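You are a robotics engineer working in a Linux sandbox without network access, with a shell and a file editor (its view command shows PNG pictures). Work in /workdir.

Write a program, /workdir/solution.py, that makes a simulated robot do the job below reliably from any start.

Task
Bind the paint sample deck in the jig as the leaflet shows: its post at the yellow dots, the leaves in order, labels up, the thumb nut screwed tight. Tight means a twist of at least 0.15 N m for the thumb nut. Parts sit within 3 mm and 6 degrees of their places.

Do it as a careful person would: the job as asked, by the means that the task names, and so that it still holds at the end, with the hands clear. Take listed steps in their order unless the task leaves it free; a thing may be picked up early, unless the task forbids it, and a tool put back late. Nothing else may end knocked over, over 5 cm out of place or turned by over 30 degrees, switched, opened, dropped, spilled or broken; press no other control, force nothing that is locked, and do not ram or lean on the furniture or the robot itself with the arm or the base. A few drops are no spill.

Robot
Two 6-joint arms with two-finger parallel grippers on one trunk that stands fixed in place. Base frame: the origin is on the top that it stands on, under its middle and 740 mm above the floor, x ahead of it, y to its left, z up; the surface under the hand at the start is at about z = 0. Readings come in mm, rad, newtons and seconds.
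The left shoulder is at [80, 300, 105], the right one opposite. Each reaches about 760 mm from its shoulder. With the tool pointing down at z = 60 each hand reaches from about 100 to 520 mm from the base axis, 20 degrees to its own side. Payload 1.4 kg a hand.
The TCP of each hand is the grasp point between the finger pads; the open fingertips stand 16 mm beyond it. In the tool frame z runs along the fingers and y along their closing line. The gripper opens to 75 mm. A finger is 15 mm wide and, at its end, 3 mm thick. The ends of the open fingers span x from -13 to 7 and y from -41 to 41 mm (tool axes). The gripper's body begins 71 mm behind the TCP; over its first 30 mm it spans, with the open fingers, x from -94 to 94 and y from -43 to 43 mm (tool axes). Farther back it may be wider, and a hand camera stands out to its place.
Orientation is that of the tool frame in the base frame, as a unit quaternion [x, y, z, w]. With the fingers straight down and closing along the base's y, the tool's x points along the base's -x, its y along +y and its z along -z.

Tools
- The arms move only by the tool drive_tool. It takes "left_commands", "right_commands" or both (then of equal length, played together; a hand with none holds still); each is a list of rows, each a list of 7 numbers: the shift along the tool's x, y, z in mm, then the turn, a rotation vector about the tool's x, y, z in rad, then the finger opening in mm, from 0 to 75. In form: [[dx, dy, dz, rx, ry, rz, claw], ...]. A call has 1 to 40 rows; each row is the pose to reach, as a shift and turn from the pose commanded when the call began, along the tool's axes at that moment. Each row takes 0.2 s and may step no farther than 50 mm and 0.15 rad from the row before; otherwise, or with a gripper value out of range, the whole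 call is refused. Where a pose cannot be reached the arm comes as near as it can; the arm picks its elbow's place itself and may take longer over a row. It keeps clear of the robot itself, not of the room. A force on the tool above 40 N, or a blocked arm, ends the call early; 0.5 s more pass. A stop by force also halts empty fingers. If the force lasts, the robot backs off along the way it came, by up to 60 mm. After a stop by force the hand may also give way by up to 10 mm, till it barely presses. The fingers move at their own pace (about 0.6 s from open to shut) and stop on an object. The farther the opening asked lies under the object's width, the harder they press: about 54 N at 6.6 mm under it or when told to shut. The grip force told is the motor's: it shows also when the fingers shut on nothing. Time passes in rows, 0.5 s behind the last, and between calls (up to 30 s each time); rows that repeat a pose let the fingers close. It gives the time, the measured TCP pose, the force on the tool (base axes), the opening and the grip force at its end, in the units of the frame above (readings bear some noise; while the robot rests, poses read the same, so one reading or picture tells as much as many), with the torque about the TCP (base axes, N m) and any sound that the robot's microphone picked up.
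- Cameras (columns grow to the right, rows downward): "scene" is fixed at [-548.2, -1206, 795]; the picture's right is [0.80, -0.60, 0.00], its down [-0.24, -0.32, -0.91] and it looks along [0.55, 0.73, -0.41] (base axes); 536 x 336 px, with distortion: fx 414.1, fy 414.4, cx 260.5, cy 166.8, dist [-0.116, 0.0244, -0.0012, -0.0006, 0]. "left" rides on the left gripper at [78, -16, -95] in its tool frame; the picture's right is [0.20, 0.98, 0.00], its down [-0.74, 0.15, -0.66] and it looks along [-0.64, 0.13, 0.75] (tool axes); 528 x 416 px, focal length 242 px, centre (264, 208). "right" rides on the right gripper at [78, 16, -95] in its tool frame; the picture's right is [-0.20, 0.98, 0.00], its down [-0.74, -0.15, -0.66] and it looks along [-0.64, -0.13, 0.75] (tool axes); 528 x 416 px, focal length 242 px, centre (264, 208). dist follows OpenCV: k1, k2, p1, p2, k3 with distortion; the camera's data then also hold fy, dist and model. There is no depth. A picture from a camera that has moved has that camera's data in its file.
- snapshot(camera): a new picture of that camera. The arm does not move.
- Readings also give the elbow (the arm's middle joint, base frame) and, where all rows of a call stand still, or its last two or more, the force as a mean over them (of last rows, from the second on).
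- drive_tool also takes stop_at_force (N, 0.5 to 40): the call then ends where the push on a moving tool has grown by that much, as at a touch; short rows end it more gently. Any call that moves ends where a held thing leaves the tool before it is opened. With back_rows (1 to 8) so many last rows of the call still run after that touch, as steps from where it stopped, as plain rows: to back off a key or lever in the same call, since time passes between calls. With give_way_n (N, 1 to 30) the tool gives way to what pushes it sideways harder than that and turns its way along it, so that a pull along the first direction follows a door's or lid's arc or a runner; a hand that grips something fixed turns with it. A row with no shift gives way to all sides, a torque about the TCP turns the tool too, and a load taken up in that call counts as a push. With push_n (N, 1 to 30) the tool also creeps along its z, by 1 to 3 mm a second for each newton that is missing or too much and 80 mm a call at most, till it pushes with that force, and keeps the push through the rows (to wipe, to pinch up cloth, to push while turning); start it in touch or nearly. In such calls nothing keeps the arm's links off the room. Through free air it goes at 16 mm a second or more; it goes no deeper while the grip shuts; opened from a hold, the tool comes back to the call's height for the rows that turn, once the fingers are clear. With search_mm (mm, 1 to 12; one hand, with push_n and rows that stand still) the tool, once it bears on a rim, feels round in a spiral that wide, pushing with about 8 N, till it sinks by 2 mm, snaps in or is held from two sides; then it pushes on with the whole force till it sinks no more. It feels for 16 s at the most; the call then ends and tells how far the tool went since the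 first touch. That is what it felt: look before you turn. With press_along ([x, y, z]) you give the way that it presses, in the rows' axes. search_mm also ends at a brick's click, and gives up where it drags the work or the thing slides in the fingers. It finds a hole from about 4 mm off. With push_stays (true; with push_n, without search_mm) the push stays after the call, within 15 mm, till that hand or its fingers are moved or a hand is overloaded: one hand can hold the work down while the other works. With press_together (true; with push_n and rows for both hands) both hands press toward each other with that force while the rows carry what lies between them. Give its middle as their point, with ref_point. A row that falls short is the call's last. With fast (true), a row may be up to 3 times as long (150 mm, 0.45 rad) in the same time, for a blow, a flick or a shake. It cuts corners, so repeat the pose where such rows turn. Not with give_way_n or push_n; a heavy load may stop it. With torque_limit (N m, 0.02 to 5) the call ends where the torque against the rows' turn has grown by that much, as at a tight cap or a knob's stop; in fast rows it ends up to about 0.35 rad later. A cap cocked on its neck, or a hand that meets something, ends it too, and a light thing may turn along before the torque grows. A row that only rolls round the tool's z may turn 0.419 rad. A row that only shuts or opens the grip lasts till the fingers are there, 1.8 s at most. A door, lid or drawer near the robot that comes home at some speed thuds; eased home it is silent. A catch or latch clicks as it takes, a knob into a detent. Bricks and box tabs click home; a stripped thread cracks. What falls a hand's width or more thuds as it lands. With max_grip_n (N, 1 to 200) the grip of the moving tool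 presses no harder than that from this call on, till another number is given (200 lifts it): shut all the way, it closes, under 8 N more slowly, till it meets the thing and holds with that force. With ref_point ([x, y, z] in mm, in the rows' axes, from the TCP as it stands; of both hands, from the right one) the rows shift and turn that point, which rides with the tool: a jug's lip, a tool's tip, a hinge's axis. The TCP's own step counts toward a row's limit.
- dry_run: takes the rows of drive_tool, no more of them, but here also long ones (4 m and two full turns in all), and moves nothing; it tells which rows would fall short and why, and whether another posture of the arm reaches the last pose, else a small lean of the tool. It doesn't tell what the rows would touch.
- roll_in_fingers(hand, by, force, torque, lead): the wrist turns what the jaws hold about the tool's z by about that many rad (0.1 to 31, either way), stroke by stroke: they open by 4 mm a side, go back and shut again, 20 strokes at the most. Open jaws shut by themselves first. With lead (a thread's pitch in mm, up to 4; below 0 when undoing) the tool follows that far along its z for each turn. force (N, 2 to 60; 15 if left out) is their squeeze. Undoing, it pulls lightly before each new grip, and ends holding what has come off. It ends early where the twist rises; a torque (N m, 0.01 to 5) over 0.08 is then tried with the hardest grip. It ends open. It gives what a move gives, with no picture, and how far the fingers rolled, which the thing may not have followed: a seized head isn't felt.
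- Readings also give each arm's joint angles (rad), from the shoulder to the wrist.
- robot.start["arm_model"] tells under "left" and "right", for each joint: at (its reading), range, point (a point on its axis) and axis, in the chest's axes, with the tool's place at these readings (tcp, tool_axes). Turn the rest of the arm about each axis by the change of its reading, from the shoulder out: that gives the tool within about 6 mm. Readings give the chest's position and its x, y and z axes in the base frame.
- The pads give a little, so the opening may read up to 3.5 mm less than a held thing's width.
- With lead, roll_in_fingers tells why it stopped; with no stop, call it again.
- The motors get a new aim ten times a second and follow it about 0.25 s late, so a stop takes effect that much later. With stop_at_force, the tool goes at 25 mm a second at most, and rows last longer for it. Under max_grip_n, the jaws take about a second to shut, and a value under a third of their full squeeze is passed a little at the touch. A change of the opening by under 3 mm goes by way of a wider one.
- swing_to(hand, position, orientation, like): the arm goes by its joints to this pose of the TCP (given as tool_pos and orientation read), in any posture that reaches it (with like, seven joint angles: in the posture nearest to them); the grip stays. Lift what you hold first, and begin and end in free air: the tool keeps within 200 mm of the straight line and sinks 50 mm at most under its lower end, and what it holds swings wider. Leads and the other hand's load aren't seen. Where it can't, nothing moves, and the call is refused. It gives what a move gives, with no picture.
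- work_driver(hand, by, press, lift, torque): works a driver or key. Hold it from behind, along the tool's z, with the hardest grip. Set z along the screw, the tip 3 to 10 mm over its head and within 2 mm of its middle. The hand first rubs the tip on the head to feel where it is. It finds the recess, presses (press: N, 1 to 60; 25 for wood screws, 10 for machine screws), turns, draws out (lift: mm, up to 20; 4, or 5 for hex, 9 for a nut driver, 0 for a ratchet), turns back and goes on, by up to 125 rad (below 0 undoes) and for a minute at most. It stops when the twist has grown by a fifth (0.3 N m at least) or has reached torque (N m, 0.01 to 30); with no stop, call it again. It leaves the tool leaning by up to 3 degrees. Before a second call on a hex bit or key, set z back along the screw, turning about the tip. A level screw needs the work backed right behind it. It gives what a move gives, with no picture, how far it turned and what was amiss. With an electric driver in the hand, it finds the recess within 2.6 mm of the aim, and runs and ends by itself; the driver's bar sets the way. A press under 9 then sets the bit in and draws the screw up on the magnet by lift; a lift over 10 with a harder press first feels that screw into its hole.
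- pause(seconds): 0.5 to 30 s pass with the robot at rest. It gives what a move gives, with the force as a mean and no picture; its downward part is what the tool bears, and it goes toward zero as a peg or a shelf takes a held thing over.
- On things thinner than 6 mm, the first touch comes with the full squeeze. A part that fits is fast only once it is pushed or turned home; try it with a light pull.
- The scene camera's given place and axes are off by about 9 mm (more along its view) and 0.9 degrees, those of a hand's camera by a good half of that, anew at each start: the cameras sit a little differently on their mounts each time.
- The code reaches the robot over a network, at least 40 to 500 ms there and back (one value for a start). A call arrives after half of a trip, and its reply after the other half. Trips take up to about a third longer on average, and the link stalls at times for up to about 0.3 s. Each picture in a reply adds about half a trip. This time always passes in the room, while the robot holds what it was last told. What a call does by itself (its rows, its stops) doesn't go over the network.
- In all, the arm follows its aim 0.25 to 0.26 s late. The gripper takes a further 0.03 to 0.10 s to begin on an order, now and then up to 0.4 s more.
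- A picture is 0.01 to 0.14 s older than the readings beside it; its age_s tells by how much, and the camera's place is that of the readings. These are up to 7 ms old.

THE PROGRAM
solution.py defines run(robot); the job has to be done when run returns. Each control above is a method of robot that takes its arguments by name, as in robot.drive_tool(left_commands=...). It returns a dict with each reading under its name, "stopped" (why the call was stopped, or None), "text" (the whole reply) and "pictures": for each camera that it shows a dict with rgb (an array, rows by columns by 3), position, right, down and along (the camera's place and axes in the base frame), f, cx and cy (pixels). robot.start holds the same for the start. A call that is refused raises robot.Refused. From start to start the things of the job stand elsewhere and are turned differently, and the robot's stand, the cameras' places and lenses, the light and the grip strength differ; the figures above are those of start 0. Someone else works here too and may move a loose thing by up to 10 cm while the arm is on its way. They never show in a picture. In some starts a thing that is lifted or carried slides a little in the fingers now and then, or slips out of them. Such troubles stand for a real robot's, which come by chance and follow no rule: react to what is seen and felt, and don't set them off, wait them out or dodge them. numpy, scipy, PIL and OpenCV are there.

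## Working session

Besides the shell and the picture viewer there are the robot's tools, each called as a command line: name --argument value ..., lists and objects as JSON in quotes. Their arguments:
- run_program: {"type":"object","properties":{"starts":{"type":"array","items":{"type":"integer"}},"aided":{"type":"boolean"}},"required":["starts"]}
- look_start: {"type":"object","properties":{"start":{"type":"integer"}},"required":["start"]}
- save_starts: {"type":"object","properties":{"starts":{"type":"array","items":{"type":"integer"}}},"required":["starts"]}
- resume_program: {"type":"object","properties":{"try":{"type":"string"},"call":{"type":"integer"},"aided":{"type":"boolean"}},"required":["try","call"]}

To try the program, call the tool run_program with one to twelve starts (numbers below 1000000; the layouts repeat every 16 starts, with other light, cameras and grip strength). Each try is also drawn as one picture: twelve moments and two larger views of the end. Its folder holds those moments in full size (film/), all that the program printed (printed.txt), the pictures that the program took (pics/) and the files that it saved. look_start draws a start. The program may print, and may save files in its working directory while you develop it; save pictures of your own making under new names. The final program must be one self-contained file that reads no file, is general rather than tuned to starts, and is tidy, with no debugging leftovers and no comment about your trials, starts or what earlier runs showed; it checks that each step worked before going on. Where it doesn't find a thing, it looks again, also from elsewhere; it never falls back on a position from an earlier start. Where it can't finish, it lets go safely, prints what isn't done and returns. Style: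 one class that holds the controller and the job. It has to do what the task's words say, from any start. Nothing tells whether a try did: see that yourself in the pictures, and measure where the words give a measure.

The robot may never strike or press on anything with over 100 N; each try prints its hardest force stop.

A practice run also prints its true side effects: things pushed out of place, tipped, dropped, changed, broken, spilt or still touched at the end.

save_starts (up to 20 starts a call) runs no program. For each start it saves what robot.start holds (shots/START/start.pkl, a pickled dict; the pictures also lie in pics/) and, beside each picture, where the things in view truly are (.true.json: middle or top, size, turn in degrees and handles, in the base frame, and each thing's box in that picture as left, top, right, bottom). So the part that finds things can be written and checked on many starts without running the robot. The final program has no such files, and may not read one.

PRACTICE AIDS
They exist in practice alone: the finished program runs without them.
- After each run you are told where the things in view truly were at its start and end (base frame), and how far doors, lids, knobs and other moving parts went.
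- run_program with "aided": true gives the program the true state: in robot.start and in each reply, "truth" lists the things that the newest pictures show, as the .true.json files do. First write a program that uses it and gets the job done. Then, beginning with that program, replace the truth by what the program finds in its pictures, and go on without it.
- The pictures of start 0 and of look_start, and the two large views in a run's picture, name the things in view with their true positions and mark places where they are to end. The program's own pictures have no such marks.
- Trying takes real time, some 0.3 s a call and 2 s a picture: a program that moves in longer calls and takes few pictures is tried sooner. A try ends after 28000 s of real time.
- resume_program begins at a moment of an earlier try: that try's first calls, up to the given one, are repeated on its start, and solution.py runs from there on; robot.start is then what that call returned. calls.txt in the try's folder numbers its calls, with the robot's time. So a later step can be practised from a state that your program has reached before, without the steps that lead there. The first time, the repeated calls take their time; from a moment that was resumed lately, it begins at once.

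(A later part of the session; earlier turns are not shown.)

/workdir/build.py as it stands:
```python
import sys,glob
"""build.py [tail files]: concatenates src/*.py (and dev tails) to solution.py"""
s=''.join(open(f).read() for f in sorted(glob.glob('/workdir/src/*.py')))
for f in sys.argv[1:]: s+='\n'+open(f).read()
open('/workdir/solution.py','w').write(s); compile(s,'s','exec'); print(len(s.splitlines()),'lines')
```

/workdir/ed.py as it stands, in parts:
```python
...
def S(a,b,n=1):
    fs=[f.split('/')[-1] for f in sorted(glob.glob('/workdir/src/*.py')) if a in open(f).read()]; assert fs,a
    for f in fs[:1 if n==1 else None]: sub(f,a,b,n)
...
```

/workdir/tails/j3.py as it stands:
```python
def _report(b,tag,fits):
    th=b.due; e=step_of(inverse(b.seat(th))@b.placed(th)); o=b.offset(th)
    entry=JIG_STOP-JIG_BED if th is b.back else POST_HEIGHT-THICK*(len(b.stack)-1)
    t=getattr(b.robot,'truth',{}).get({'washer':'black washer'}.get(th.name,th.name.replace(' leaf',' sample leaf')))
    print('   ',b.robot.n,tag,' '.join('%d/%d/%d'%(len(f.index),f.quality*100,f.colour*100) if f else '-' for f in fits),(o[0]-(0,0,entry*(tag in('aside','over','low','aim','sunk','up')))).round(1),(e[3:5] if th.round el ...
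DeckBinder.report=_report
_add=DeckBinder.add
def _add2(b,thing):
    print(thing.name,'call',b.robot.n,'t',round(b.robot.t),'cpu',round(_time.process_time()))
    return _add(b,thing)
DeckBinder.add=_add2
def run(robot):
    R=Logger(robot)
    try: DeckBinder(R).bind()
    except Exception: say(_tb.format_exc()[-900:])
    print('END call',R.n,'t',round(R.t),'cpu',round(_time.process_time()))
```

```bash
cd /workdir && for s in 323 335 330 322 334 333; do echo == $s; sed -n '/^thumb nut call/,$p' runs/027_start$s/dev.txt | grep -v "stroke\|width" | cut -c1-150 | head -60; done
```

```text
== 323
thumb nut call 341 t 399 cpu 25
  plan right -41 15 [ 228.59 -264.31   19.89] 2 [ -1.  -1. -11.] 19.0
    352 lifted 43/100/84 - - [-163.6 -311.3  -20.5] [-1.3  0.7] [224.0, -261.0, 41.0] -45.0
  grip [ 0.2 -0.1 -0.2  0.4  0.1  0. ] 24.8 in hand [ 1.   0.  -0.6  0.4 -0.2 -0. ] 1.0
    354 aside 43/86/90 250/86/95 30/76/100 [ 0.1 -2.2 23.7] [ 0.1 -0.5] [388.0, 47.0, 95.0] 81.0
    356 over 43/81/80 253/84/96 - [ 1.5 -0.2  6.9] [-0.2 -0.8] [389.0, 49.0, 78.0] 82.0
    365 aim 43/83/84 258/85/97 12/75/100 [-1.3 -1.3  4.1] [-0.8 -0.7] [386.0, 48.0, 76.0] 82.0
        miss [0.8 1.1]
    367 aim 43/83/83 260/88/97 11/72/100 [-2.  -2.1  4. ] [-1.  -0.8] [386.0, 47.0, 76.0] 82.0
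        miss [0.2 0.2]
    369 sunk 43/90/80 261/88/97 - [-1.9 -2.5  0.3] [-1.8 -1.5] [386.0, 47.0, 72.0] 82.0
  FELT [ 0.14  0.79 -0.67]
    371 up 43/81/82 257/85/95 17/82/100 [-1.  -1.5  7.3] [-1.  -1.1] [387.0, 48.0, 78.0] 82.0
    380 aim 43/88/80 254/82/96 16/81/100 [ 1.1 -0.2  5.4] [-1.4 -1.7] [389.0, 50.0, 77.0] 81.0
        miss [0.8 0.1]
    387 aim 43/86/79 254/85/96 16/87/100 [ 0.6 -0.5  5.1] [-1.6 -1.8] [388.0, 49.0, 76.0] 81.0
        miss [ 0.3 -0.2]
    389 sunk 43/83/73 254/85/98 12/91/100 [ 1.  -0.2  2.1] [-1.8 -1.9] [389.0, 50.0, 73.0] 81.0
  MISS [ 0.55  2.96 -2.5 ]
    391 up 43/83/86 251/83/95 32/84/100 [ 2.2  1.2 10.4] [-0.7 -1.2] [391.0, 52.0, 82.0] 81.0
    400 aim 43/83/78 256/84/94 24/70/100 [ 1.1 -1.1  9.2] [-0.9 -1.8] [389.0, 49.0, 81.0] 82.0
        miss [0.6 0.7]
    409 aim 43/83/80 260/82/95 16/87/100 [ 0.6 -1.7  6.1] [-2.2 -2.7] [388.0, 48.0, 77.0] 82.0
        miss [0.2 0.2]
    411 sunk 43/86/76 263/84/95 - [ 0.2 -2.4  1.7] [-3. -3.] [388.0, 48.0, 73.0] 82.0
  MISS [ 0.47  2.48 -2.08]
    413 up 43/83/91 256/87/95 32/75/100 [ 1.  -1.4 12.9] [-1.7 -2.4] [389.0, 49.0, 84.0] 82.0
    422 aim 43/83/81 263/84/96 - [-1.9 -2.6  6.2] [-3.1 -2.6] [386.0, 48.0, 78.0] 82.0
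        miss [-0.5 -0.6]
    424 sunk 43/90/79 262/85/97 - [-1.3 -2.2  1.6] [-3.8 -3. ] [386.0, 48.0, 73.0] 82.0
  MISS [ 0.46  2.43 -2.04]
    426 up 43/83/76 261/85/96 16/93/100 [-1.2 -1.9  7.5] [-3.3 -2.6] [387.0, 48.0, 78.0] 82.0
    435 aim 43/83/78 261/83/96 14/71/100 [ 0.3 -3.   7.2] [-2.2 -2.9] [388.0, 47.0, 78.0] 81.0
        miss [0.1 0.2]
    437 sunk 43/93/80 263/85/97 - [-0.6 -4.2  0.8] [-3.5 -3.6] [387.0, 47.0, 72.0] 81.0
  MISS [ 0.3   1.52 -1.22]
    439 up 43/88/80 262/83/96 22/86/100 [-0.9 -3.8 11.7] [-2.3 -3. ] [387.0, 47.0, 83.0] 81.0
Trouble: the thumb nut won't go in.
   at 439
    441 aside 43/88/86 249/84/95 31/77/100 [-0.2 -0.  21.1] [ 0.  -0.6] [388.0, 50.0, 92.0] 82.0
    443 over 43/83/79 252/86/96 24/79/100 [ 0.5 -0.9  9.1] [ 0.3 -0.4] [388.0, 49.0, 80.0] 82.0
    452 aim 43/83/82 259/87/97 13/76/100 [-2.3 -2.6  5.9] [-0.9 -0.7] [385.0, 48.0, 77.0] 82.0
        miss [-0.2 -0.3]
    454 sunk 43/86/80 262/87/96 - [-2.7 -3.3  0.4] [-1.7 -1.2] [385.0, 47.0, 72.0] 82.0
  FELT [ 0.16  0.97 -0.8 ]
    456 up 43/83/79 262/88/96 12/91/100 [-3.4 -3.8  6.2] [-1.3 -1. ] [384.0, 47.0, 77.0] 82.0
    465 aim 43/83/80 253/86/96 22/77/100 [ 0.6 -0.6  8.2] [-1.2 -1.2] [388.0, 50.0, 79.0] 81.0
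        miss [ 0.1 -0.2]
    467 sunk 43/95/81 252/84/97 - [ 0.  -1.6 -1.4] [-2.2 -1.5] [388.0, 50.0, 69.0] 81.0
    471 done 68/97/90 143/89/68 - [-0.8  0.6  7.1] [-0.6 -0.5] [387.0, 49.0, 69.0] -21.0
  tighten left 110.0 -110.0 0
    474 above 68/98/90 279/83/92 - [0.4 0.1 5.9] [-1.  -0.5] [387.0, 49.0, 69.0] -21.0
  #556 STOP drive_tool stopped in row 17 (left hand): the torque grew by the amount asked; the commanded pose is now the measured one
    567 tight 68/91/94 288/82/95 - [-0.  -0.1  0.6] [-0.3  0.4] [387.0, 50.0, 63.0] 29.0
The deck is bound and the thumb nut is tight.
END call 568 t 736 cpu 40
== 335
thumb nut call 386 t 478 cpu 33
  plan right 17 70 [ 151.14 -285.07   15.47] 39 [-1. -5. -8.] 19.0
    399 lifted 45/86/99 - - [-177.  -335.3  -23.7] [ 20.1 -28.6] [157.0, -284.0, 36.0] -145.0
  grip [ 7.1 -0.8 -5.5 -0.3  0.5 -0.1] 25.1 in hand [ 6.8 -0.1 -5.  -0.4 -2.2  0.1] 0.87
  stage [268.14 -44.21  23.56] 152.44205517145005
  plan right 70 10 [259.88 -41.72  16.7 ] 0 [ -1.   0. -11.] 19.0
    415 lifted 42/100/94 152/86/92 - [-68.9 -98.5 -29.9] [-0.3 -0.2] [268.0, -48.0, 33.0] 155.0
  grip [ 2.5  1.1 -0.4 -0.1  0.4 -0.1] 24.9 in hand [ 1.  -0.1  0.3  0.  -0.1 -0.1] 1.0
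    417 aside 42/100/92 304/86/94 30/80/100 [ 1.4 -3.1 18.5] [-1.1 -0.2] [338.0, 48.0, 90.0] -167.0
    419 over 43/93/85 302/82/93 - [ 0.6 -1.1  5.6] [-0.6  0. ] [337.0, 50.0, 77.0] -167.0
    423 aim 43/95/83 292/84/95 - [-2.1 -2.9  3. ] [-1.2  0.2] [335.0, 48.0, 74.0] -167.0
        miss [-0.1 -0.3]
    425 sunk 43/95/88 292/83/92 - [-2.1 -3.2  0.1] [-1.5  0.1] [335.0, 48.0, 71.0] -167.0
  FELT [-0.09  0.53 -0.53]
    427 up 43/95/82 291/85/94 - [-2.  -3.1  2.6] [-1.3  0. ] [335.0, 48.0, 74.0] -167.0
    431 aim 43/95/85 303/84/93 10/90/100 [ 0.3 -0.2  4. ] [-0.5  0. ] [337.0, 51.0, 75.0] -167.0
        miss [-0.1 -0.1]
    433 sunk 43/95/89 299/84/95 - [ 0.4 -0.2  0.2] [-1.1 -0.2] [337.0, 51.0, 71.0] -167.0
  MISS [-0.11  0.64 -0.64]
    435 up 43/97/80 299/84/94 - [-0.3 -0.9  2.5] [-0.9 -0.1] [337.0, 50.0, 73.0] -167.0
    444 aim 43/95/82 294/80/94 - [-0.5 -1.2  2.6] [-0.2 -0.2] [336.0, 50.0, 74.0] -167.0
        miss [-1.4 -1.6]
    449 aim 43/95/90 300/84/94 - [1.4 0.8 4. ] [ 0.8 -0.3] [338.0, 52.0, 75.0] -166.0
        miss [0.4 0.4]
    451 sunk 43/97/93 300/83/93 - [1.3 0.5 0.3] [ 0.  -0.3] [338.0, 52.0, 71.0] -166.0
  MISS [-0.12  0.67 -0.67]
    453 up 43/97/91 300/84/92 11/72/100 [1.2 0.5 3.9] [ 0.5 -0.4] [338.0, 52.0, 75.0] -166.0
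    458 aim 43/93/80 299/84/92 11/81/100 [-0.9 -0.3  3.9] [0.1 0. ] [336.0, 51.0, 75.0] -166.0
        miss [-0.1 -0. ]
    460 sunk 43/95/82 299/85/91 - [-1.1 -0.9  0.6] [-0.5  0. ] [336.0, 51.0, 71.0] -166.0
  MISS [-0.18  1.05 -1.03]
    462 up 43/93/87 299/85/93 - [-1.  -1.   3.4] [ 0.  -0.1] [336.0, 51.0, 74.0] -166.0
    467 aim 43/93/92 294/84/93 - [ 1.2 -1.5  4.4] [ 0.2 -0.7] [338.0, 50.0, 75.0] -167.0
        miss [0.4 0.3]
    469 sunk 43/97/91 294/86/98 - [ 0.8 -2.2 -1.7] [-0.8 -0.7] [338.0, 50.0, 69.0] -168.0
    474 done 69/92/92 128/89/91 - [-0.1  0.4  6.4] [0.4 0. ] [337.0, 50.0, 69.0] 48.0
  tighten left 110.0 -110.0 0
    477 above 68/98/96 277/81/94 - [ 0.3 -0.1  5.7] [-0.1  0.2] [337.0, 50.0, 69.0] 48.0
  #558 STOP drive_tool stopped in row 11 (left hand): the torque grew by the amount asked; the commanded pose is now the measured one
    568 tight 68/92/93 257/80/94 - [-0.2 -0.8  0.8] [-0.2  0.6] [337.0, 50.0, 63.0] 138.0
The deck is bound and the thumb nut is tight.
END call 569 t 786 cpu 46
== 330
thumb nut call 414 t 545 cpu 29
  plan right -49 30 [ 219.66 -309.25   14.53] 18 [  2.  -2. -10.] 19.0
    426 lifted 43/100/54 - - [-166.9 -354.5  -26.4] [18.2  0.9] [220.0, -307.0, 35.0] -67.0
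  grip [-0.3  0.2 -1.9  0.5  0.9 -0.1] 23.3 in hand [-0.9 -0.3 -1.9 -0.2 -0.5 -0. ] 1.0
    429 aside 43/97/57 252/81/96 - [ -2.9 -38.2  18.7] [0.  0.8] [384.0, 13.0, 90.0] 69.0
    431 over 43/93/51 149/80/94 30/76/100 [-2.1 -0.9  6.4] [-0.2  0.8] [384.0, 50.0, 78.0] 73.0
    435 aim 43/97/51 156/76/94 22/72/100 [-1.6 -3.   4.7] [-0.7  1.8] [385.0, 48.0, 76.0] 73.0
        miss [ 0.7 -0.8]
    444 aim 43/97/52 156/82/93 - [-2.2 -2.7  4. ] [-0.9  1.6] [384.0, 48.0, 75.0] 74.0
        miss [ 0.1 -0.5]
    446 sunk 43/95/51 165/80/95 12/75/100 [-2.5 -2.8  0.2] [-0.5  2. ] [384.0, 48.0, 72.0] 74.0
  FELT [-0.04  1.04 -0.56]
    448 up 43/95/53 158/84/93 18/83/100 [-2.3 -2.7  3.4] [-0.8  1.8] [384.0, 48.0, 75.0] 74.0
    452 aim 43/100/47 146/85/94 32/81/100 [ 0.7 -0.7  5.5] [-1.2  1.2] [387.0, 50.0, 77.0] 73.0
        miss [ 0.2 -0.2]
    454 sunk 43/97/55 151/78/95 - [ 0.3 -0.9 -1.6] [-0.9  1.7] [387.0, 50.0, 69.0] 73.0
    458 done 69/94/87 77/96/85 - [0.1 1.1 6.9] [ 0.  -0.2] [387.0, 50.0, 69.0] -56.0
  tighten left 110.0 -110.0 0
    461 above 68/95/97 274/79/94 - [1.4 0.4 5.6] [-0.5 -0.3] [387.0, 50.0, 69.0] -56.0
  #550 STOP drive_tool stopped in row 15 (left hand): the torque grew by the amount asked; the commanded pose is now the measured one
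    560 tight 68/88/96 276/74/94 - [ 0.6 -0.1  0.2] [-1.2  0.5] [387.0, 49.0, 63.0] 20.0
The deck is bound and the thumb nut is tight.
END call 561 t 831 cpu 39
== 322
thumb nut call 323 t 398 cpu 24
  plan right 60 15 [ 224.62 -244.75   20.  ] 4 [  0.   1. -11.] 19.0
    334 lifted 43/100/93 181/82/27 - [-166.5 -295.9  -20.5] [-0.1  0.7] [221.0, -244.0, 41.0] -62.0
  grip [-0.  -0.2  0.1 -0.2  0.6  0.1] 24.3 in hand [-0.7 -0.   0.2  0.2  0.8  0.1] 1.0
    336 aside 43/90/94 258/77/94 - [ 2.1 -4.1 18.4] [-0.2 -0.3] [388.0, 46.0, 90.0] -27.0
    338 over 43/93/84 256/75/93 - [-0.4 -2.5  5.2] [-0.8  0.2] [386.0, 48.0, 77.0] -27.0
    347 aim 43/86/92 256/73/94 - [-2.1 -2.5  3. ] [-0.4 -0.1] [384.0, 48.0, 74.0] -26.0
        miss [-0.   0.1]
    349 sunk 43/97/90 256/77/94 - [-2.4 -3.2 -0. ] [-0.8  0.2] [384.0, 48.0, 72.0] -26.0
  FELT [ 0.02  0.41 -0.36]
    351 up 43/95/85 256/75/93 11/81/100 [-2.  -2.7  5.8] [-0.4 -0.4] [384.0, 48.0, 77.0] -26.0
    355 aim 43/97/82 239/71/93 16/81/100 [0.7 0.1 5.9] [-0.1 -0.7] [387.0, 51.0, 77.0] -26.0
        miss [0.3 0.1]
    357 sunk 43/95/89 237/74/93 - [ 0.6 -0.4 -1.9] [-0.7 -0.1] [387.0, 51.0, 69.0] -26.0
    361 done 68/92/91 119/87/88 - [-0.1  0.7  7.2] [ 0.5 -0.6] [387.0, 50.0, 69.0] -127.0
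  tighten left 110.0 -110.0 3
    364 above 68/97/90 274/82/93 - [0.9 0.2 6.2] [ 0.6 -1. ] [387.0, 50.0, 69.0] -127.0
  #453 STOP drive_tool stopped in row 17 (left hand): the torque grew by the amount asked; the commanded pose is now the measured one
    465 tight 68/91/96 259/79/94 - [ 0.1 -1.   0.5] [-0.2 -0.1] [386.0, 49.0, 63.0] -80.0
The deck is bound and the thumb nut is tight.
END call 466 t 660 cpu 33
== 334
thumb nut call 441 t 565 cpu 33
  plan right 37 15 [ 263.46 -238.25   20.86] 3 [  1.   1. -11.] 19.0
    456 lifted 43/95/92 218/86/90 - [-128.9 -287.5  -23.9] [-0.8  0.5] [258.0, -238.0, 39.0] 174.0
  grip [ 0.5 -0.6 -1.1  0.3  0.2  0.4] 24.9 in hand [ 0.4 -0.  -0.6  0.  -0.1  0.2] 0.95
    459 aside 43/88/90 175/84/97 - [ 3.8 -0.6 28.3] [ 0.7 -1.2] [389.0, 48.0, 100.0] -143.0
    461 over 42/95/80 201/84/95 14/78/100 [-2.3 -2.9  8.5] [0.  0.3] [384.0, 48.0, 80.0] -141.0
    463 aim 42/92/87 203/85/97 10/80/100 [-2.3 -2.4  5.8] [0.  0.4] [384.0, 48.0, 77.0] -141.0
        miss [-0.1 -0.2]
    465 sunk 42/97/85 213/87/97 - [-3.3 -3.7  0.2] [-0.7  1.2] [383.0, 47.0, 72.0] -141.0
  FELT [ 0.19  0.61 -0.58]
    467 up 42/92/89 217/86/97 - [-4.8 -5.1  2.3] [-0.9  1.4] [382.0, 46.0, 73.0] -141.0
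    473 aim 42/97/80 190/84/95 14/100/100 [ 0.2 -0.7  5.5] [-0.6  0.6] [387.0, 50.0, 77.0] -141.0
        miss [-0.1 -0.6]
    475 sunk 42/95/81 201/86/97 - [-0.7 -1.8  0.1] [-1.3  1.6] [386.0, 49.0, 72.0] -141.0
  MISS [ 0.18  0.58 -0.55]
    477 up 42/92/80 201/88/95 - [-1.4 -2.6  5.5] [-1.2  1.5] [385.0, 49.0, 77.0] -141.0
    482 aim 42/95/81 181/85/97 15/93/100 [1.1 0.1 5.4] [-0.6  0.9] [388.0, 51.0, 77.0] -141.0
        miss [ 0.3 -0.3]
    484 sunk 42/100/81 194/82/97 - [ 0.3 -0.9 -1.6] [-1.3  1.8] [387.0, 51.0, 70.0] -141.0
    488 done 69/98/93 118/94/86 - [-0.5  0.1  7. ] [-0.2 -0.3] [387.0, 50.0, 69.0] 134.0
  tighten left 110.0 -110.0 0
    491 above 68/94/92 273/78/94 - [ 0.4 -0.3  6.1] [-0.3 -0.8] [387.0, 50.0, 69.0] 134.0
  #583 STOP drive_tool stopped in row 6 (left hand): the torque grew by the amount asked; the commanded pose is now the measured one
    596 tight 68/83/95 276/77/94 - [ 0.2 -1.   0.9] [-0.8 -0.3] [387.0, 49.0, 63.0] 143.0
The deck is bound and the thumb nut is tight.
END call 597 t 859 cpu 44
== 333
thumb nut call 354 t 520 cpu 25
  plan right -40 15 [ 222.24 -267.58   21.24] 2 [ -0.  -1. -11.] 19.0
    366 lifted 42/100/80 - - [-167.9 -316.4  -18.9] [-0.8  0.3] [218.0, -265.0, 42.0] 70.0
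  grip [-0.2  1.  -0.7 -0.4 -0.1 -0.3] 23.8 in hand [ 0.2 -0.4 -0.4 -0.  -0.1 -0.4] 1.0
    368 aside 42/88/90 231/84/96 30/80/100 [ 0.6 -4.  23. ] [0.2 0. ] [387.0, 48.0, 93.0] -161.0
    370 over 42/97/80 233/83/96 - [-1.2 -0.1 10.8] [0.1 0.1] [385.0, 52.0, 81.0] -160.0
    377 aim 42/100/86 240/86/97 - [-1.6 -2.2  5.1] [-0.5 -0.7] [385.0, 50.0, 76.0] -160.0
        miss [0.5 0.2]
    379 sunk 42/97/86 246/87/96 - [-3.2 -3.9  0.7] [-1.5 -1.3] [383.0, 48.0, 72.0] -160.0
  FELT [ 0.18  1.15 -1.11]
    381 up 42/100/91 249/83/96 - [-4.3 -4.9  7.4] [-1.1 -0.7] [382.0, 47.0, 78.0] -160.0
    386 aim 42/100/83 233/83/96 14/85/100 [ 0.1 -0.8  6.7] [0.  0.2] [387.0, 51.0, 77.0] -160.0
        miss [-0.2 -0.2]
    388 sunk 42/97/88 235/86/94 - [-0.1 -1.9 -1.3] [-0.7 -0.6] [386.0, 50.0, 69.0] -160.0
    392 done 69/95/84 125/85/88 - [-0.8  0.5  7.3] [-0.2 -0.6] [386.0, 50.0, 69.0] 99.0
  tighten left 110.0 -110.0 0
    395 above 68/94/88 267/78/93 - [0.2 0.  6.1] [-0.9 -0.4] [386.0, 50.0, 69.0] 99.0
  #477 STOP drive_tool stopped in row 17 (left hand): the torque grew by the amount asked; the commanded pose is now the measured one
    487 tight 68/86/90 267/75/94 - [ 0.8 -0.4  0.1] [-0.9  0.7] [387.0, 50.0, 63.0] 142.0
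The deck is bound and the thumb nut is tight.
END call 488 t 815 cpu 34
```

```bash
cd /workdir && cat ed.py && cp -r src old/src_027 && python3 - <<'E'
from ed import *
S('''        for aim in [feeler] * (thing is self.nut) + aims:
''','''        for attempt, aim in enumerate([feeler] * (thing is self.nut) + aims):
''')
S('''np.clip(entry - 0.4 - off[0, 2], -2.5, 2.5) * (thing is not self.back)
''','''np.clip(entry - 0.4 - off[0, 2], -2.5, 2.5) * (thing is not self.back) / (1 + attempt)
''')
E
python3 build.py tails/log.py tails/j3.py; cat ovw.sh
```

```text
def sub(f,a,b,n=1):
    f='/workdir/src/'+f; s=open(f).read(); assert s.count(a)>=1,(f,a); open(f,'w').write(s.replace(a,b) if n==0 else s.replace(a,b,n))
def between(f,a,b,new):
    f='/workdir/src/'+f; s=open(f).read(); i=s.index(a); j=s.index(b,i) if b else len(s); open(f,'w').write(s[:i]+new+s[j:])
import glob
def S(a,b,n=1):
    fs=[f.split('/')[-1] for f in sorted(glob.glob('/workdir/src/*.py')) if a in open(f).read()]; assert fs,a
    for f in fs[:1 if n==1 else None]: sub(f,a,b,n)
def B(a,b,new):
    fs=[f.split('/')[-1] for f in sorted(glob.glob('/workdir/src/*.py')) if a in open(f).read()]; assert fs,a; between(fs[0],a,b,new)
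1459 lines
#!/bin/bash
for r in "$@"; do for d in runs/$r*; do echo "=== $d"; grep -E "^[a-zA-Z]|Trouble|MISS|STOP|REFUSED|REGAINED|EXCESS|stage" $d/dev.txt | uniq -c | cut -c6-150 | awk '/ call [0-9]+ t /{printf "%s %s | ", $2, $(NF-4); next} {print}' | head -${N:-40}; echo; done; done
```

run_program --starts '[337,340,341,342,347,348]' --aided true

```text
start 337: the program ran to its end; ended at 1138 s after 1101 calls; force stops 0; side effects: swatch front is still touched; picture: runs/028_start337/film.png
truly, at the start (base frame, mm): binding jig middle [330.0, 50.0, 31.0], turned -90.0 degrees; back cover middle [453.0, -213.0, 38.0], turned 180.0 degrees; purple sample leaf middle [309.0, 300.0, 20.0], turned -96.0 degrees; blue sample leaf middle [385.0, -213.0, 20.0], turned 180.0 degrees; teal sample leaf middle [323.0, 435.0, 20.0], turned -96.0 degrees; green sample leaf middle [294.0, 165.0, 20.0], turned -96.0 degrees; yellow sample leaf middle [521.0, -213.0, 20.0], turned 180.0 degrees; orange sample leaf middle [316.0, 368.0, 20.0], turned -96.0 degrees; red sample leaf middle [301.0, 233.0, 20.0], turned -96.0 degrees; front cover middle [317.0, -213.0, 20.0], turned 180.0 degrees; thumb nut middle [151.0, -316.0, 7.0], turned -171.0 degrees; leaf board middle [309.0, 300.0, 9.0], turned -96.0 degrees; cover board middle [385.0, -213.0, 12.0], turned 180.0 degrees; blue printed t-shirt middle [415.0, -437.0, 37.0], its own corners (two of the hem, then the upper outer ends) [[335.0, -445.0, 6.0], [408.0, -429.0, 5.0], [461.0, -537.0, 5.0], [359.0, -367.0, 5.0]], the middle of its top edge [507.0, -461.0, 6.0], 20% lying open; shirt tub middle [420.0, -450.0, 45.0], turned -90.0 degrees; sample deck leaflet middle [549.0, 157.0,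 133.0], turned -93.0 degrees
truly, at the end (base frame, mm): binding jig middle [330.0, 50.0, 31.0], turned -90.0 degrees; back cover middle [330.0, 50.0, 46.0], turned -90.0 degrees; teal sample leaf middle [330.0, 50.0, 37.0], turned -91.0 degrees; green sample leaf middle [330.0, 50.0, 40.0], turned -90.0 degrees; red sample leaf middle [330.0, 50.0, 49.0], turned -90.0 degrees; front cover middle [332.0, 51.0, 73.0], turned -90.0 degrees; thumb nut middle [151.0, -316.0, 7.0], turned -171.0 degrees; leaf board middle [309.0, 300.0, 9.0], turned -96.0 degrees; sample deck leaflet middle [549.0, 157.0, 133.0], turned -93.0 degrees; cover board middle [385.0, -213.0, 12.0], turned 180.0 degrees
 line 1369, in advance
    self.put_in(arm)
    ~~~~~~~~~~~^^^^^
  File "solution.py", line 1251, in put_in
    self.settle(arm, pose(5 * way) @ goal(entry - 0.5, aim), point, 0.55, 2.0, 1.5 * DEG, 8)
    ~~~~~~~~~~~^^^^^^^^^^^^^^^^^^^^^^^^^^^^^^^^^^^^^^^^^^^^^^^^^^^^^^^^^^^^^^^^^^^^^^^^^^^^^
  File "solution.py", line 709, in settle
    self.follow(arm, [arm.q + step - play] * 2)
    ~~~~~~~~~~~^^^^^^^^^^^^^^^^^^^^^^^^^^^^^^^^
  File "solution.py", line 578, in follow
    reply = self.send(arm, commands, **options)
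  File "solution.py", line 598, in send
    reply = self.take_readings(self.robot.drive_tool(**{arm.name + "_commands": rows}, **options))
                               ~~~~~~~~~~~~~~~~~~~~~^^^^^^^^^^^^^^^^^^^^^^^^^^^^^^^^^^^^^^^^^^^^^
  File "solution.py", line 1430, in call
    if s.n>1100: raise KeyError('ABORT')
                 ^^^^^^^^^^^^^^^^^^^^^^^
KeyError: 'ABORT'

start 340: the program ran to its end; ended at 766 s after 476 calls; force stops 0; side effects: none; picture: runs/028_start340/film.png
truly, at the start (base frame, mm): binding jig middle [330.0, 50.0, 31.0], turned -90.0 degrees; back cover middle [190.0, -327.0, 20.0], turned 179.0 degrees; purple sample leaf middle [336.0, 309.0, 20.0], turned -101.0 degrees; blue sample leaf middle [385.0, -213.0, 20.0], turned 180.0 degrees; teal sample leaf middle [362.0, 442.0, 20.0], turned -101.0 degrees; green sample leaf middle [310.0, 175.0, 20.0], turned -101.0 degrees; yellow sample leaf middle [521.0, -213.0, 20.0], turned 180.0 degrees; orange sample leaf middle [349.0, 375.0, 20.0], turned -101.0 degrees; red sample leaf middle [323.0, 242.0, 20.0], turned -101.0 degrees; front cover middle [317.0, -213.0, 20.0], turned 180.0 degrees; black washer middle [247.0, -178.0, 20.0], turned 180.0 degrees; thumb nut middle [247.0, -248.0, 15.0], turned 180.0 degrees; leaf board middle [336.0, 309.0, 9.0], turned -101.0 degrees; cover board middle [385.0, -213.0, 12.0], turned 180.0 degrees; blue printed t-shirt middle [415.0, -437.0, 37.0], its own corners (two of the hem, then the upper outer ends) [[335.0, -445.0, 6.0], [408.0, -429.0, 5.0], [461.0, -537.0, 5.0], [359.0, -367.0, 5.0]], the middle of its top edge [507.0, -461.0, 6.0], 20% lying open; shirt tub middle [420.0, -450.0, 45.0], turned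 -90.0 degrees
truly, at the end (base frame, mm): binding jig middle [330.0, 50.0, 31.0], turned -90.0 degrees; back cover middle [330.0, 50.0, 45.0], turned -91.0 degrees; purple sample leaf middle [329.0, 50.0, 31.0], turned -90.0 degrees; blue sample leaf middle [329.0, 50.0, 34.0], turned -90.0 degrees; teal sample leaf middle [329.0, 50.0, 37.0], turned -90.0 degrees; green sample leaf middle [330.0, 50.0, 40.0], turned -90.0 degrees; yellow sample leaf middle [329.0, 50.0, 43.0], turned -90.0 degrees; orange sample leaf middle [330.0, 50.0, 46.0], turned -90.0 degrees; red sample leaf middle [329.0, 50.0, 49.0], turned -90.0 degrees; front cover middle [329.0, 50.0, 52.0], turned -90.0 degrees; thumb nut middle [387.0, 49.0, 63.0], turned -135.0 degrees; leaf board middle [336.0, 309.0, 9.0], turned -101.0 degrees; cover board middle [385.0, -213.0, 12.0], turned -180.0 degrees; blue printed t-shirt middle [415.0, -437.0, 37.0], its own corners (two of the hem, then the upper outer ends) [[335.0, -445.0, 6.0], [408.0, -429.0, 5.0], [461.0, -537.0, 5.0], [359.0, -367.0, 5.0]], the middle of its top edge [507.0, -461.0, 6.0], 20% lying open; shirt tub middle [420.0, -450.0, 45.0], turned -90.0 degrees; sample deck leaflet middle [570.0, 120.0, 133.0], turned -90.0 degrees

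start 341: the program ran to its end; ended at 591 s after 391 calls; force stops 0; side effects: none; picture: runs/028_start341/film.png
truly, at the start (base frame, mm): binding jig middle [280.0, 50.0, 31.0], turned -90.0 degrees; back cover middle [403.0, -213.0, 38.0], turned 180.0 degrees; purple sample leaf middle [253.0, 301.0, 20.0], turned -89.0 degrees; blue sample leaf middle [335.0, -213.0, 20.0], turned 180.0 degrees; teal sample leaf middle [251.0, 437.0, 20.0], turned -89.0 degrees; green sample leaf middle [254.0, 165.0, 20.0], turned -89.0 degrees; yellow sample leaf middle [471.0, -213.0, 20.0], turned 180.0 degrees; orange sample leaf middle [252.0, 369.0, 20.0], turned -89.0 degrees; red sample leaf middle [254.0, 233.0, 20.0], turned -89.0 degrees; front cover middle [267.0, -213.0, 20.0], turned 180.0 degrees; thumb nut middle [189.0, -270.0, 15.0], turned 3.0 degrees; cover board middle [335.0, -213.0, 12.0], turned 180.0 degrees; blue printed t-shirt middle [365.0, -437.0, 37.0], its own corners (two of the hem, then the upper outer ends) [[285.0, -445.0, 6.0], [358.0, -429.0, 5.0], [411.0, -537.0, 5.0], [309.0, -367.0, 5.0]], the middle of its top edge [457.0, -461.0, 6.0], 20% lying open; shirt tub middle [370.0, -450.0, 45.0], turned -90.0 degrees; leaf board middle [253.0, 301.0, 9.0], turned -89.0 degrees; sample deck leaflet middle [524.0, 123.0, 133.0], turned -86.0 degrees
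truly, at the end (base frame, mm): binding jig middle [280.0, 50.0, 31.0], turned -90.0 degrees; back cover middle [279.0, 50.0, 45.0], turned -91.0 degrees; purple sample leaf middle [280.0, 50.0, 31.0], turned -91.0 degrees; blue sample leaf middle [280.0, 50.0, 34.0], turned -91.0 degrees; teal sample leaf middle [280.0, 50.0, 37.0], turned -90.0 degrees; green sample leaf middle [280.0, 50.0, 40.0], turned -90.0 degrees; yellow sample leaf middle [279.0, 50.0, 43.0], turned -91.0 degrees; orange sample leaf middle [280.0, 50.0, 46.0], turned -90.0 degrees; red sample leaf middle [280.0, 50.0, 49.0], turned -90.0 degrees; front cover middle [279.0, 50.0, 52.0], turned -90.0 degrees; thumb nut middle [336.0, 50.0, 63.0], turned 149.0 degrees; leaf board middle [253.0, 301.0, 9.0], turned -89.0 degrees; cover board middle [335.0, -213.0, 12.0], turned -180.0 degrees; blue printed t-shirt middle [365.0, -437.0, 37.0], its own corners (two of the hem, then the upper outer ends) [[285.0, -445.0, 6.0], [358.0, -429.0, 5.0], [411.0, -537.0, 5.0], [309.0, -367.0, 5.0]], the middle of its top edge [457.0, -461.0, 6.0], 20% lying open; shirt tub middle [370.0, -450.0, 45.0], turned -90.0 degrees; sample deck leaflet middle [524.0, 123.0, 133.0], turned -86.0 degrees

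start 342: the program ran to its end; ended at 798 s after 459 calls; force stops 0; side effects: none; picture: runs/028_start342/film.png
truly, at the start (base frame, mm): binding jig middle [330.0, 50.0, 31.0], turned -90.0 degrees; back cover middle [453.0, -196.0, 38.0], turned -177.0 degrees; purple sample leaf middle [310.0, 300.0, 20.0], turned -97.0 degrees; blue sample leaf middle [385.0, -200.0, 20.0], turned -177.0 degrees; teal sample leaf middle [326.0, 435.0, 20.0], turned -97.0 degrees; green sample leaf middle [294.0, 165.0, 20.0], turned -97.0 degrees; yellow sample leaf middle [521.0, -193.0, 20.0], turned -177.0 degrees; orange sample leaf middle [318.0, 367.0, 20.0], turned -97.0 degrees; red sample leaf middle [302.0, 232.0, 20.0], turned -97.0 degrees; front cover middle [317.0, -204.0, 20.0], turned -177.0 degrees; thumb nut middle [234.0, -284.0, 15.0], turned 93.0 degrees; leaf board middle [310.0, 300.0, 9.0], turned -97.0 degrees; cover board middle [385.0, -200.0, 12.0], turned -177.0 degrees; blue printed t-shirt middle [415.0, -437.0, 37.0], its own corners (two of the hem, then the upper outer ends) [[335.0, -445.0, 6.0], [408.0, -429.0, 5.0], [461.0, -537.0, 5.0], [359.0, -367.0, 5.0]], the middle of its top edge [507.0, -461.0, 6.0], 20% lying open; shirt tub middle [420.0, -450.0, 45.0], turned -90.0 degrees; sample deck leaflet middle [578.0, 136.0, 133.0], turned -88.0 degrees
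truly, at the end (base frame, mm): binding jig middle [330.0, 50.0, 31.0], turned -90.0 degrees; back cover middle [329.0, 50.0, 46.0], turned -90.0 degrees; purple sample leaf middle [329.0, 50.0, 31.0], turned -90.0 degrees; blue sample leaf middle [330.0, 50.0, 34.0], turned -90.0 degrees; green sample leaf middle [329.0, 50.0, 40.0], turned -90.0 degrees; yellow sample leaf middle [329.0, 50.0, 43.0], turned -90.0 degrees; orange sample leaf middle [330.0, 50.0, 46.0], turned -90.0 degrees; red sample leaf middle [328.0, 50.0, 59.0], turned -91.0 degrees; front cover middle [317.0, -204.0, 20.0], turned -177.0 degrees; black washer middle [245.0, -173.0, 20.0], turned -177.0 degrees; thumb nut middle [234.0, -284.0, 15.0], turned 93.0 degrees; leaf board middle [310.0, 300.0, 9.0], turned -97.0 degrees; cover board middle [385.0, -200.0, 12.0], turned -177.0 degrees; blue printed t-shirt middle [415.0, -437.0, 37.0], its own corners (two of the hem, then the upper outer ends) [[335.0, -445.0, 6.0], [408.0, -429.0, 5.0], [461.0, -537.0, 5.0], [359.0, -367.0, 5.0]], the middle of its top edge [507.0, -461.0, 6.0], 20% lying open; shirt tub middle [420.0, -450.0, 45.0], turned -90.0 degrees; folded blue t-shirt middle [201.0, -447.0, -151.0], turned -89.0 degrees

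start 347: the program ran to its end; ended at 711 s after 465 calls; force stops 0; side effects: none; picture: runs/028_start347/film.png
truly, at the start (base frame, mm): binding jig middle [353.0, 42.0, 31.0], turned -106.0 degrees; back cover middle [440.0, -256.0, 37.0], turned -177.0 degrees; purple sample leaf middle [317.0, 303.0, 20.0], turned -88.0 degrees; blue sample leaf middle [385.0, -213.0, 20.0], turned -180.0 degrees; teal sample leaf middle [312.0, 439.0, 20.0], turned -88.0 degrees; green sample leaf middle [322.0, 167.0, 20.0], turned -88.0 degrees; yellow sample leaf middle [521.0, -213.0, 20.0], turned -180.0 degrees; orange sample leaf middle [314.0, 371.0, 20.0], turned -88.0 degrees; red sample leaf middle [319.0, 235.0, 20.0], turned -88.0 degrees; front cover middle [317.0, -213.0, 20.0], turned -180.0 degrees; thumb nut middle [246.0, -275.0, 15.0], turned -142.0 degrees; cover board middle [385.0, -213.0, 12.0], turned 180.0 degrees; leaf board middle [317.0, 303.0, 9.0], turned -88.0 degrees; blue printed t-shirt middle [415.0, -437.0, 37.0], its own corners (two of the hem, then the upper outer ends) [[335.0, -445.0, 6.0], [408.0, -429.0, 5.0], [461.0, -537.0, 5.0], [359.0, -367.0, 5.0]], the middle of its top edge [507.0, -461.0, 6.0], 20% lying open; shirt tub middle [420.0, -450.0, 45.0], turned -90.0 degrees; sample deck leaflet middle [570.0, 120.0, 133.0], turned -90.0 degrees
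truly, at the end (base frame, mm): binding jig middle [353.0, 42.0, 31.0], turned -106.0 degrees; back cover middle [354.0, 42.0, 45.0], turned -106.0 degrees; purple sample leaf middle [354.0, 42.0, 31.0], turned -106.0 degrees; blue sample leaf middle [353.0, 42.0, 34.0], turned -106.0 degrees; teal sample leaf middle [354.0, 41.0, 37.0], turned -106.0 degrees; green sample leaf middle [353.0, 42.0, 40.0], turned -106.0 degrees; yellow sample leaf middle [354.0, 41.0, 43.0], turned -106.0 degrees; orange sample leaf middle [354.0, 41.0, 46.0], turned -107.0 degrees; red sample leaf middle [354.0, 41.0, 49.0], turned -107.0 degrees; front cover middle [354.0, 41.0, 52.0], turned -106.0 degrees; black washer middle [408.0, 25.0, 55.0], turned -179.0 degrees; thumb nut middle [408.0, 26.0, 63.0], turned -41.0 degrees; leaf board middle [317.0, 303.0, 9.0], turned -88.0 degrees; cover board middle [385.0, -213.0, 12.0], turned -180.0 degrees; blue printed t-shirt middle [415.0, -437.0, 37.0], its own corners (two of the hem, then the upper outer ends) [[335.0, -445.0, 6.0], [408.0, -429.0, 5.0], [461.0, -537.0, 5.0], [359.0, -367.0, 5.0]], the middle of its top edge [507.0, -461.0, 6.0], 20% lying open; shirt tub middle [420.0, -450.0, 45.0], turned -90.0 degrees

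start 348: the program ran to its end; ended at 766 s after 560 calls; force stops 0; side effects: none; picture: runs/028_start348/film.png
truly, at the start (base frame, mm): binding jig middle [330.0, 50.0, 31.0], turned -90.0 degrees; back cover middle [453.0, -213.0, 38.0], turned 180.0 degrees; purple sample leaf middle [342.0, 295.0, 20.0], turned -97.0 degrees; blue sample leaf middle [385.0, -213.0, 20.0], turned 180.0 degrees; teal sample leaf middle [359.0, 430.0, 20.0], turned -97.0 degrees; green sample leaf middle [325.0, 160.0, 20.0], turned -97.0 degrees; yellow sample leaf middle [521.0, -213.0, 20.0], turned 180.0 degrees; orange sample leaf middle [351.0, 363.0, 20.0], turned -97.0 degrees; red sample leaf middle [334.0, 228.0, 20.0], turned -97.0 degrees; front cover middle [317.0, -213.0, 20.0], turned 180.0 degrees; leaf board middle [342.0, 295.0, 9.0], turned -97.0 degrees; cover board middle [385.0, -213.0, 12.0], turned 180.0 degrees; blue printed t-shirt middle [415.0, -437.0, 37.0], its own corners (two of the hem, then the upper outer ends) [[335.0, -445.0, 6.0], [408.0, -429.0, 5.0], [461.0, -537.0, 5.0], [359.0, -367.0, 5.0]], the middle of its top edge [507.0, -461.0, 6.0], 20% lying open; shirt tub middle [420.0, -450.0, 45.0], turned -90.0 degrees; sample deck leaflet middle [575.0, 137.0, 133.0], turned -91.0 degrees; folded blue t-shirt middle [201.0, -447.0, -151.0], turned -89.0 degrees
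truly, at the end (base frame, mm): binding jig middle [330.0, 50.0, 31.0], turned -90.0 degrees; back cover middle [330.0, 50.0, 45.0], turned -91.0 degrees; purple sample leaf middle [330.0, 50.0, 31.0], turned -90.0 degrees; blue sample leaf middle [330.0, 50.0, 34.0], turned -90.0 degrees; teal sample leaf middle [329.0, 50.0, 37.0], turned -90.0 degrees; green sample leaf middle [329.0, 50.0, 40.0], turned -90.0 degrees; yellow sample leaf middle [330.0, 50.0, 43.0], turned -90.0 degrees; orange sample leaf middle [329.0, 50.0, 46.0], turned -90.0 degrees; red sample leaf middle [329.0, 50.0, 49.0], turned -90.0 degrees; front cover middle [329.0, 50.0, 52.0], turned -90.0 degrees; thumb nut middle [387.0, 49.0, 63.0], turned -19.0 degrees; leaf board middle [342.0, 295.0, 9.0], turned -97.0 degrees; cover board middle [385.0, -213.0, 12.0], turned -180.0 degrees; blue printed t-shirt middle [415.0, -437.0, 37.0], its own corners (two of the hem, then the upper outer ends) [[335.0, -445.0, 6.0], [408.0, -429.0, 5.0], [461.0, -537.0, 5.0], [359.0, -367.0, 5.0]], the middle of its top edge [507.0, -461.0, 6.0], 20% lying open; shirt tub middle [420.0, -450.0, 45.0], turned -90.0 degrees; folded blue t-shirt middle [201.0, -447.0, -151.0], turned -89.0 degrees
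```

```bash
cd /workdir && N=30 ./ovw.sh 028 | cut -c1-400; sed -n '/^front cover call/,$p' runs/028_start337/dev.txt | cut -c1-150 | head -70
```

```text
=== runs/028_start337
back 0 |  3   MISS [0. 0. 0.]
 1 Trouble: the back cover won't go in.
 1 Trouble: the back cover has shifted in the fingers.
 1   stage [317.17 -62.15  36.33] -103.5938241805341
purple 89 | blue 115 | teal 141 | green 173 |  1   #185 STOP drive_tool stopped in row 9 (left hand): the held thing left the tool; the commanded pose is now the measured one
 1 Trouble: the green leaf slipped out of the fingers.
yellow 216 |  1   MISS [-0.39  0.05  0.31]
 1   MISS [-0.28  0.04  0.22]
 1   MISS [-0.27  0.04  0.21]
 1   MISS [-0.19  0.03  0.15]
 1 Trouble: the yellow leaf won't go in.
 1   MISS [-0.56  0.07  0.45]
 1   MISS [ 0.13 -0.02 -0.1 ]
 1   MISS [ 0.34 -0.04 -0.26]
 1   MISS [ 0.37 -0.05 -0.28]
 1 Trouble: the yellow leaf won't go in.
 1   MISS [ 0.18 -0.02 -0.15]
 1   MISS [ 0.02 -0.01 -0.02]
 1   MISS [-0.07  0.01  0.05]
 1   MISS [-0.01 -0.    0.01]
 1 Trouble: the yellow leaf won't go in.
 1   MISS [ 0.06 -0.01 -0.05]
 1   MISS [ 0.47 -0.07 -0.41]
 1   MISS [ 1.27 -0.16 -1.11]
orange 699 | red 726 |  1   MISS [ 1.03  0.12 -0.73]
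 1   MISS [ 1.45  0.17 -1.06]
front 770 |  1   MISS [ 0.22 -0.03 -0.16]
 1   MISS [-0.45  0.05  0.33]
 1   MISS [-0.58  0.07  0.42]
 1   MISS [-0.51  0.06  0.37]

=== runs/028_start340
back 0 |  1   MISS [0. 0. 0.]
purple 72 | blue 94 | teal 119 | green 143 | yellow 168 | orange 203 | red 233 | front 260 | washer 289 | thumb 315 |  1   #324 STOP drive_tool stopped in row 4 (right hand): the held thing left the tool; the commanded pose is now the measured one
 1 Trouble: the thumb nut slipped out of the fingers.
 1   #464 STOP drive_tool stopped in row 16 (left hand): the torque grew by the amount asked; the commanded pose is now the measured one
 1 The deck is bound and the thumb nut is tight.
END 476 | 
=== runs/028_start341
back 0 | purple 28 | blue 50 | teal 74 | green 98 | yellow 122 | orange 145 | red 174 | front 196 | washer 222 | thumb 256 |  1   #380 STOP drive_tool stopped in row 9 (left hand): the torque grew by the amount asked; the commanded pose is now the measured one
 1 The deck is bound and the thumb nut is tight.
END 391 | 
=== runs/028_start342
back 0 | purple 32 | blue 57 | teal 83 | green 107 | yellow 131 |  1   stage [209.25 -56.11  11.92] -60.08529830826363
orange 177 | red 206 | 27 Trouble: the jig isn't where it was.
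 1 Not done: red leaf, front cover, washer, thumb nut
 1   stage [345.97  50.09  65.  ] 179.63103969950225
END 459 | 
=== runs/028_start347
back 0 |  4 Trouble: the back cover isn't where it was.
 1   stage [189.96 -29.28  14.64] -14.16541177792374
purple 76 | blue 98 | teal 123 | green 148 | yellow 172 |  1   stage [242.99 -34.86  13.61] -16.631762086655446
orange 213 | red 239 | front 261 | washer 284 | thumb 310 |  1   #452 STOP drive_tool stopped in row 17 (left hand): the torque grew by the amount asked; the commanded pose is now the measured one
 1 The deck is bound and the thumb nut is tight.
END 465 | 
=== runs/028_start348
back 0 |  3   MISS [0. 0. 0.]
 1 Trouble: the back cover won't go in.
 2   MISS [0. 0. 0.]
purple 119 | blue 148 |  1 Trouble: the blue leaf isn't to be seen in the jig.
 1 Trouble: the blue leaf isn't to be seen.
teal 254 | green 277 | yellow 302 | orange 328 | red 352 | front 373 | washer 403 | thumb 426 |  1   #547 STOP drive_tool stopped in row 14 (left hand): the torque grew by the amount asked; the commanded pose is now the measured one
 1 The deck is bound and the thumb nut is tight.
END 560 | 
front cover call 770 t 813 cpu 49
  plan right -90 10 [ 317.87 -212.17   21.04] 0 [19.  0. -5.] 19.0
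    782 lifted 113/87/64 - - [ -65.1 -321.2   -2.9] [ -0.1  -0.3 -90. ] [321.0, -213.0, 47.0] 180.0
  grip [ 0.   1.1 -0.1 -0.7  0.1  0.3] 45.1 in hand [ 1.  -0.3  1.4 -0.4  0.2 -0.1] 0.88
    785 aside 113/85/77 62/85/94 46/80/100 [  1.6 -60.4  25.7] [ 0.4 -1.1 -0.2] [332.0, -10.0, 90.0] -90.0
    787 over 113/91/75 58/89/100 - [ 1.1  2.4 16.1] [ 0.7 -0.8  0.1] [332.0, 52.0, 81.0] -90.0
    793 aim 113/89/59 70/90/98 - [1.5 0.4 2.9] [-0.3 -0.2 -0.1] [332.0, 50.0, 69.0] -90.0
        miss [1.2 0.1]
    802 aim 113/91/60 70/97/97 - [1.6 0.4 3.3] [-0.1 -0.3  0. ] [331.0, 50.0, 70.0] -90.0
        miss [1.2 0. ]
    811 aim 113/92/61 67/95/100 - [1.1 1.5 3.7] [ 0.4 -0.3 -0.1] [331.0, 51.0, 70.0] -90.0
        miss [0.8 1.1]
    813 sunk 112/92/59 63/95/100 - [ 2.4  2.7 -0.2] [ 0.3 -0.4 -0.1] [332.0, 52.0, 66.0] -90.0
  MISS [ 0.22 -0.03 -0.16]
    815 up 112/93/74 55/96/100 - [ 4.   4.5 10.9] [ 1.4 -1.4 -0.1] [334.0, 54.0, 76.0] -90.0
    820 aim 112/93/67 67/91/100 - [0.8 1.4 4.7] [ 0.8 -0.5  0.1] [331.0, 51.0, 71.0] -90.0
        miss [0.2 0.3]
    822 sunk 112/89/52 68/94/100 - [ 1.3  1.7 -1.2] [0.1 0.  0.2] [331.0, 51.0, 66.0] -90.0
  MISS [-0.45  0.05  0.33]
    824 up 112/93/75 56/94/100 - [ 3.7  3.5 11. ] [ 1.6 -1.3  0.1] [334.0, 53.0, 77.0] -90.0
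    833 aim 112/90/58 66/93/100 - [ 1.  -0.1  3. ] [ 1.3 -0.1  0.1] [331.0, 49.0, 70.0] -90.0
        miss [ 1.5 -0.4]
    842 aim 112/91/62 62/96/99 - [ 2.3 -0.4  3.7] [ 1.3 -0.6  0.1] [332.0, 49.0, 70.0] -90.0
        miss [ 2.8 -0.7]
    845 aim 112/91/65 69/97/100 - [-0.7  0.6  4.1] [ 1.  -0.5  0.1] [329.0, 50.0, 71.0] -90.0
        miss [-0.2  0.2]
    847 sunk 112/90/58 68/92/100 - [ 0.6  1.7 -1. ] [ 0.7 -0.3  0.1] [330.0, 51.0, 66.0] -90.0
  MISS [-0.58  0.07  0.42]
    849 up 112/93/74 59/98/100 - [ 3.1  4.2 11.1] [ 2.1 -1.5  0.1] [333.0, 54.0, 76.0] -90.0
    858 aim 112/92/65 65/100/96 - [ 2.5 -0.8  6.4] [ 0.5 -0.5  0.1] [332.0, 49.0, 73.0] -90.0
        miss [1.3 0. ]
    867 aim 112/89/54 61/96/98 - [ 2.1 -0.6  6.9] [0.9 0.7 0.1] [332.0, 49.0, 74.0] -90.0
        miss [0.9 0.1]
    876 aim 112/93/56 62/98/97 - [ 2.1 -0.6  3.4] [0.3 0.2 0. ] [332.0, 49.0, 70.0] -90.0
        miss [1.  0.3]
    878 sunk 112/93/51 64/95/97 - [ 3.   0.1 -0.6] [-0.1  0.3  0. ] [333.0, 50.0, 67.0] -90.0
  MISS [-0.51  0.06  0.37]
    880 up 112/92/71 55/96/100 - [ 6.   2.9 15.3] [ 1.8 -1.3 -0.1] [336.0, 53.0, 81.0] -90.0
Trouble: the front cover won't go in.
   at 880
    882 aside 112/81/78 58/86/95 46/80/100 [  2.1 -59.7  20.6] [ 0.2 -0.3 -0.8] [333.0, -9.0, 87.0] -90.0
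    884 over 112/89/73 65/95/99 - [ 4.1 -1.2 15.7] [ 1.  -0.8 -0.1] [335.0, 49.0, 80.0] -90.0
    893 aim 112/92/52 58/94/100 - [2.1 1.1 7.7] [ 0.   0.5 -0.2] [333.0, 51.0, 75.0] -90.0
        miss [1.7 0.7]
    902 aim 112/91/51 59/98/99 - [2.6 1.1 6.5] [-0.3  1.5 -0.2] [333.0, 51.0, 74.0] -90.0
        miss [2.1 0.6]
    911 aim 112/91/50 61/96/98 - [ 2.5 -0.   3.4] [-0.7  1.4 -0.1] [332.0, 50.0, 71.0] -90.0
        miss [ 2.1 -0.4]
    913 sunk 112/92/51 59/98/96 - [ 3.9  1.3 -0.6] [-0.9  1.4 -0.1] [334.0, 51.0, 68.0] -90.0
  MISS [-0.21  0.03  0.16]
    915 up 112/93/60 54/94/100 - [ 6.4  3.8 11.7] [ 0.3  0.1 -0.1] [336.0, 53.0, 78.0] -90.0
    924 aim 112/93/55 55/98/100 - [2.8 1.6 4.8] [0.3 1.3 0.2] [333.0, 51.0, 73.0] -90.0
        miss [1.7 0.7]
    933 aim 112/93/55 63/96/100 - [1.7 1.7 4.5] [ 0.3  0.7 -0.1] [331.0, 51.0, 72.0] -90.0
        miss [0.5 0.6]
    941 aim 112/93/54 58/96/100 - [1.6 1.3 3.5] [0.4 0.6 0.2] [332.0, 51.0, 71.0] -90.0
        miss [0.5 0.3]
    943 sunk 112/93/52 81/98/100 - [ 4.2  2.9 -0. ] [0.6 0.1 0.2] [334.0, 52.0, 67.0] -90.0
  MISS [ 0.16 -0.01 -0.12]
    945 up 112/92/70 72/93/100 - [ 7.4  6.  14. ] [ 2.2 -1.3  0.1] [337.0, 55.0, 79.0] -90.0
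    954 aim 112/91/63 62/96/100 - [-0.1  1.6  8.7] [ 1.1 -0.3  0.1] [330.0, 51.0, 75.0] -90.0
        miss [0.9 1.2]
    963 aim 112/92/53 62/96/100 - [0.1 0.6 7.5] [ 0.6  0.6 -0.1] [330.0, 50.0, 74.0] -90.0
        miss [1.1 0.1]
    972 aim 112/92/51 62/96/100 - [-0.6  1.4  8.4] [-0.3  0.9  0. ] [329.0, 51.0, 76.0] -90.0
        miss [0.4 0.9]
    974 sunk 112/93/50 66/93/98 - [ 1.2  1.9 -0.6] [-0.8  1.4  0. ] [331.0, 52.0, 68.0] -90.0
  MISS [0.01 0.01 0.  ]
    976 up 112/93/53 55/94/100 - [3.  3.6 8.8] [ 0.3  0.3 -0.1] [333.0, 53.0, 76.0] -90.0
    985 aim 112/93/52 63/98/97 - [ 1.6 -0.4  3.2] [-0.2  0.7 -0.1] [331.0, 49.0, 71.0] -90.0
```

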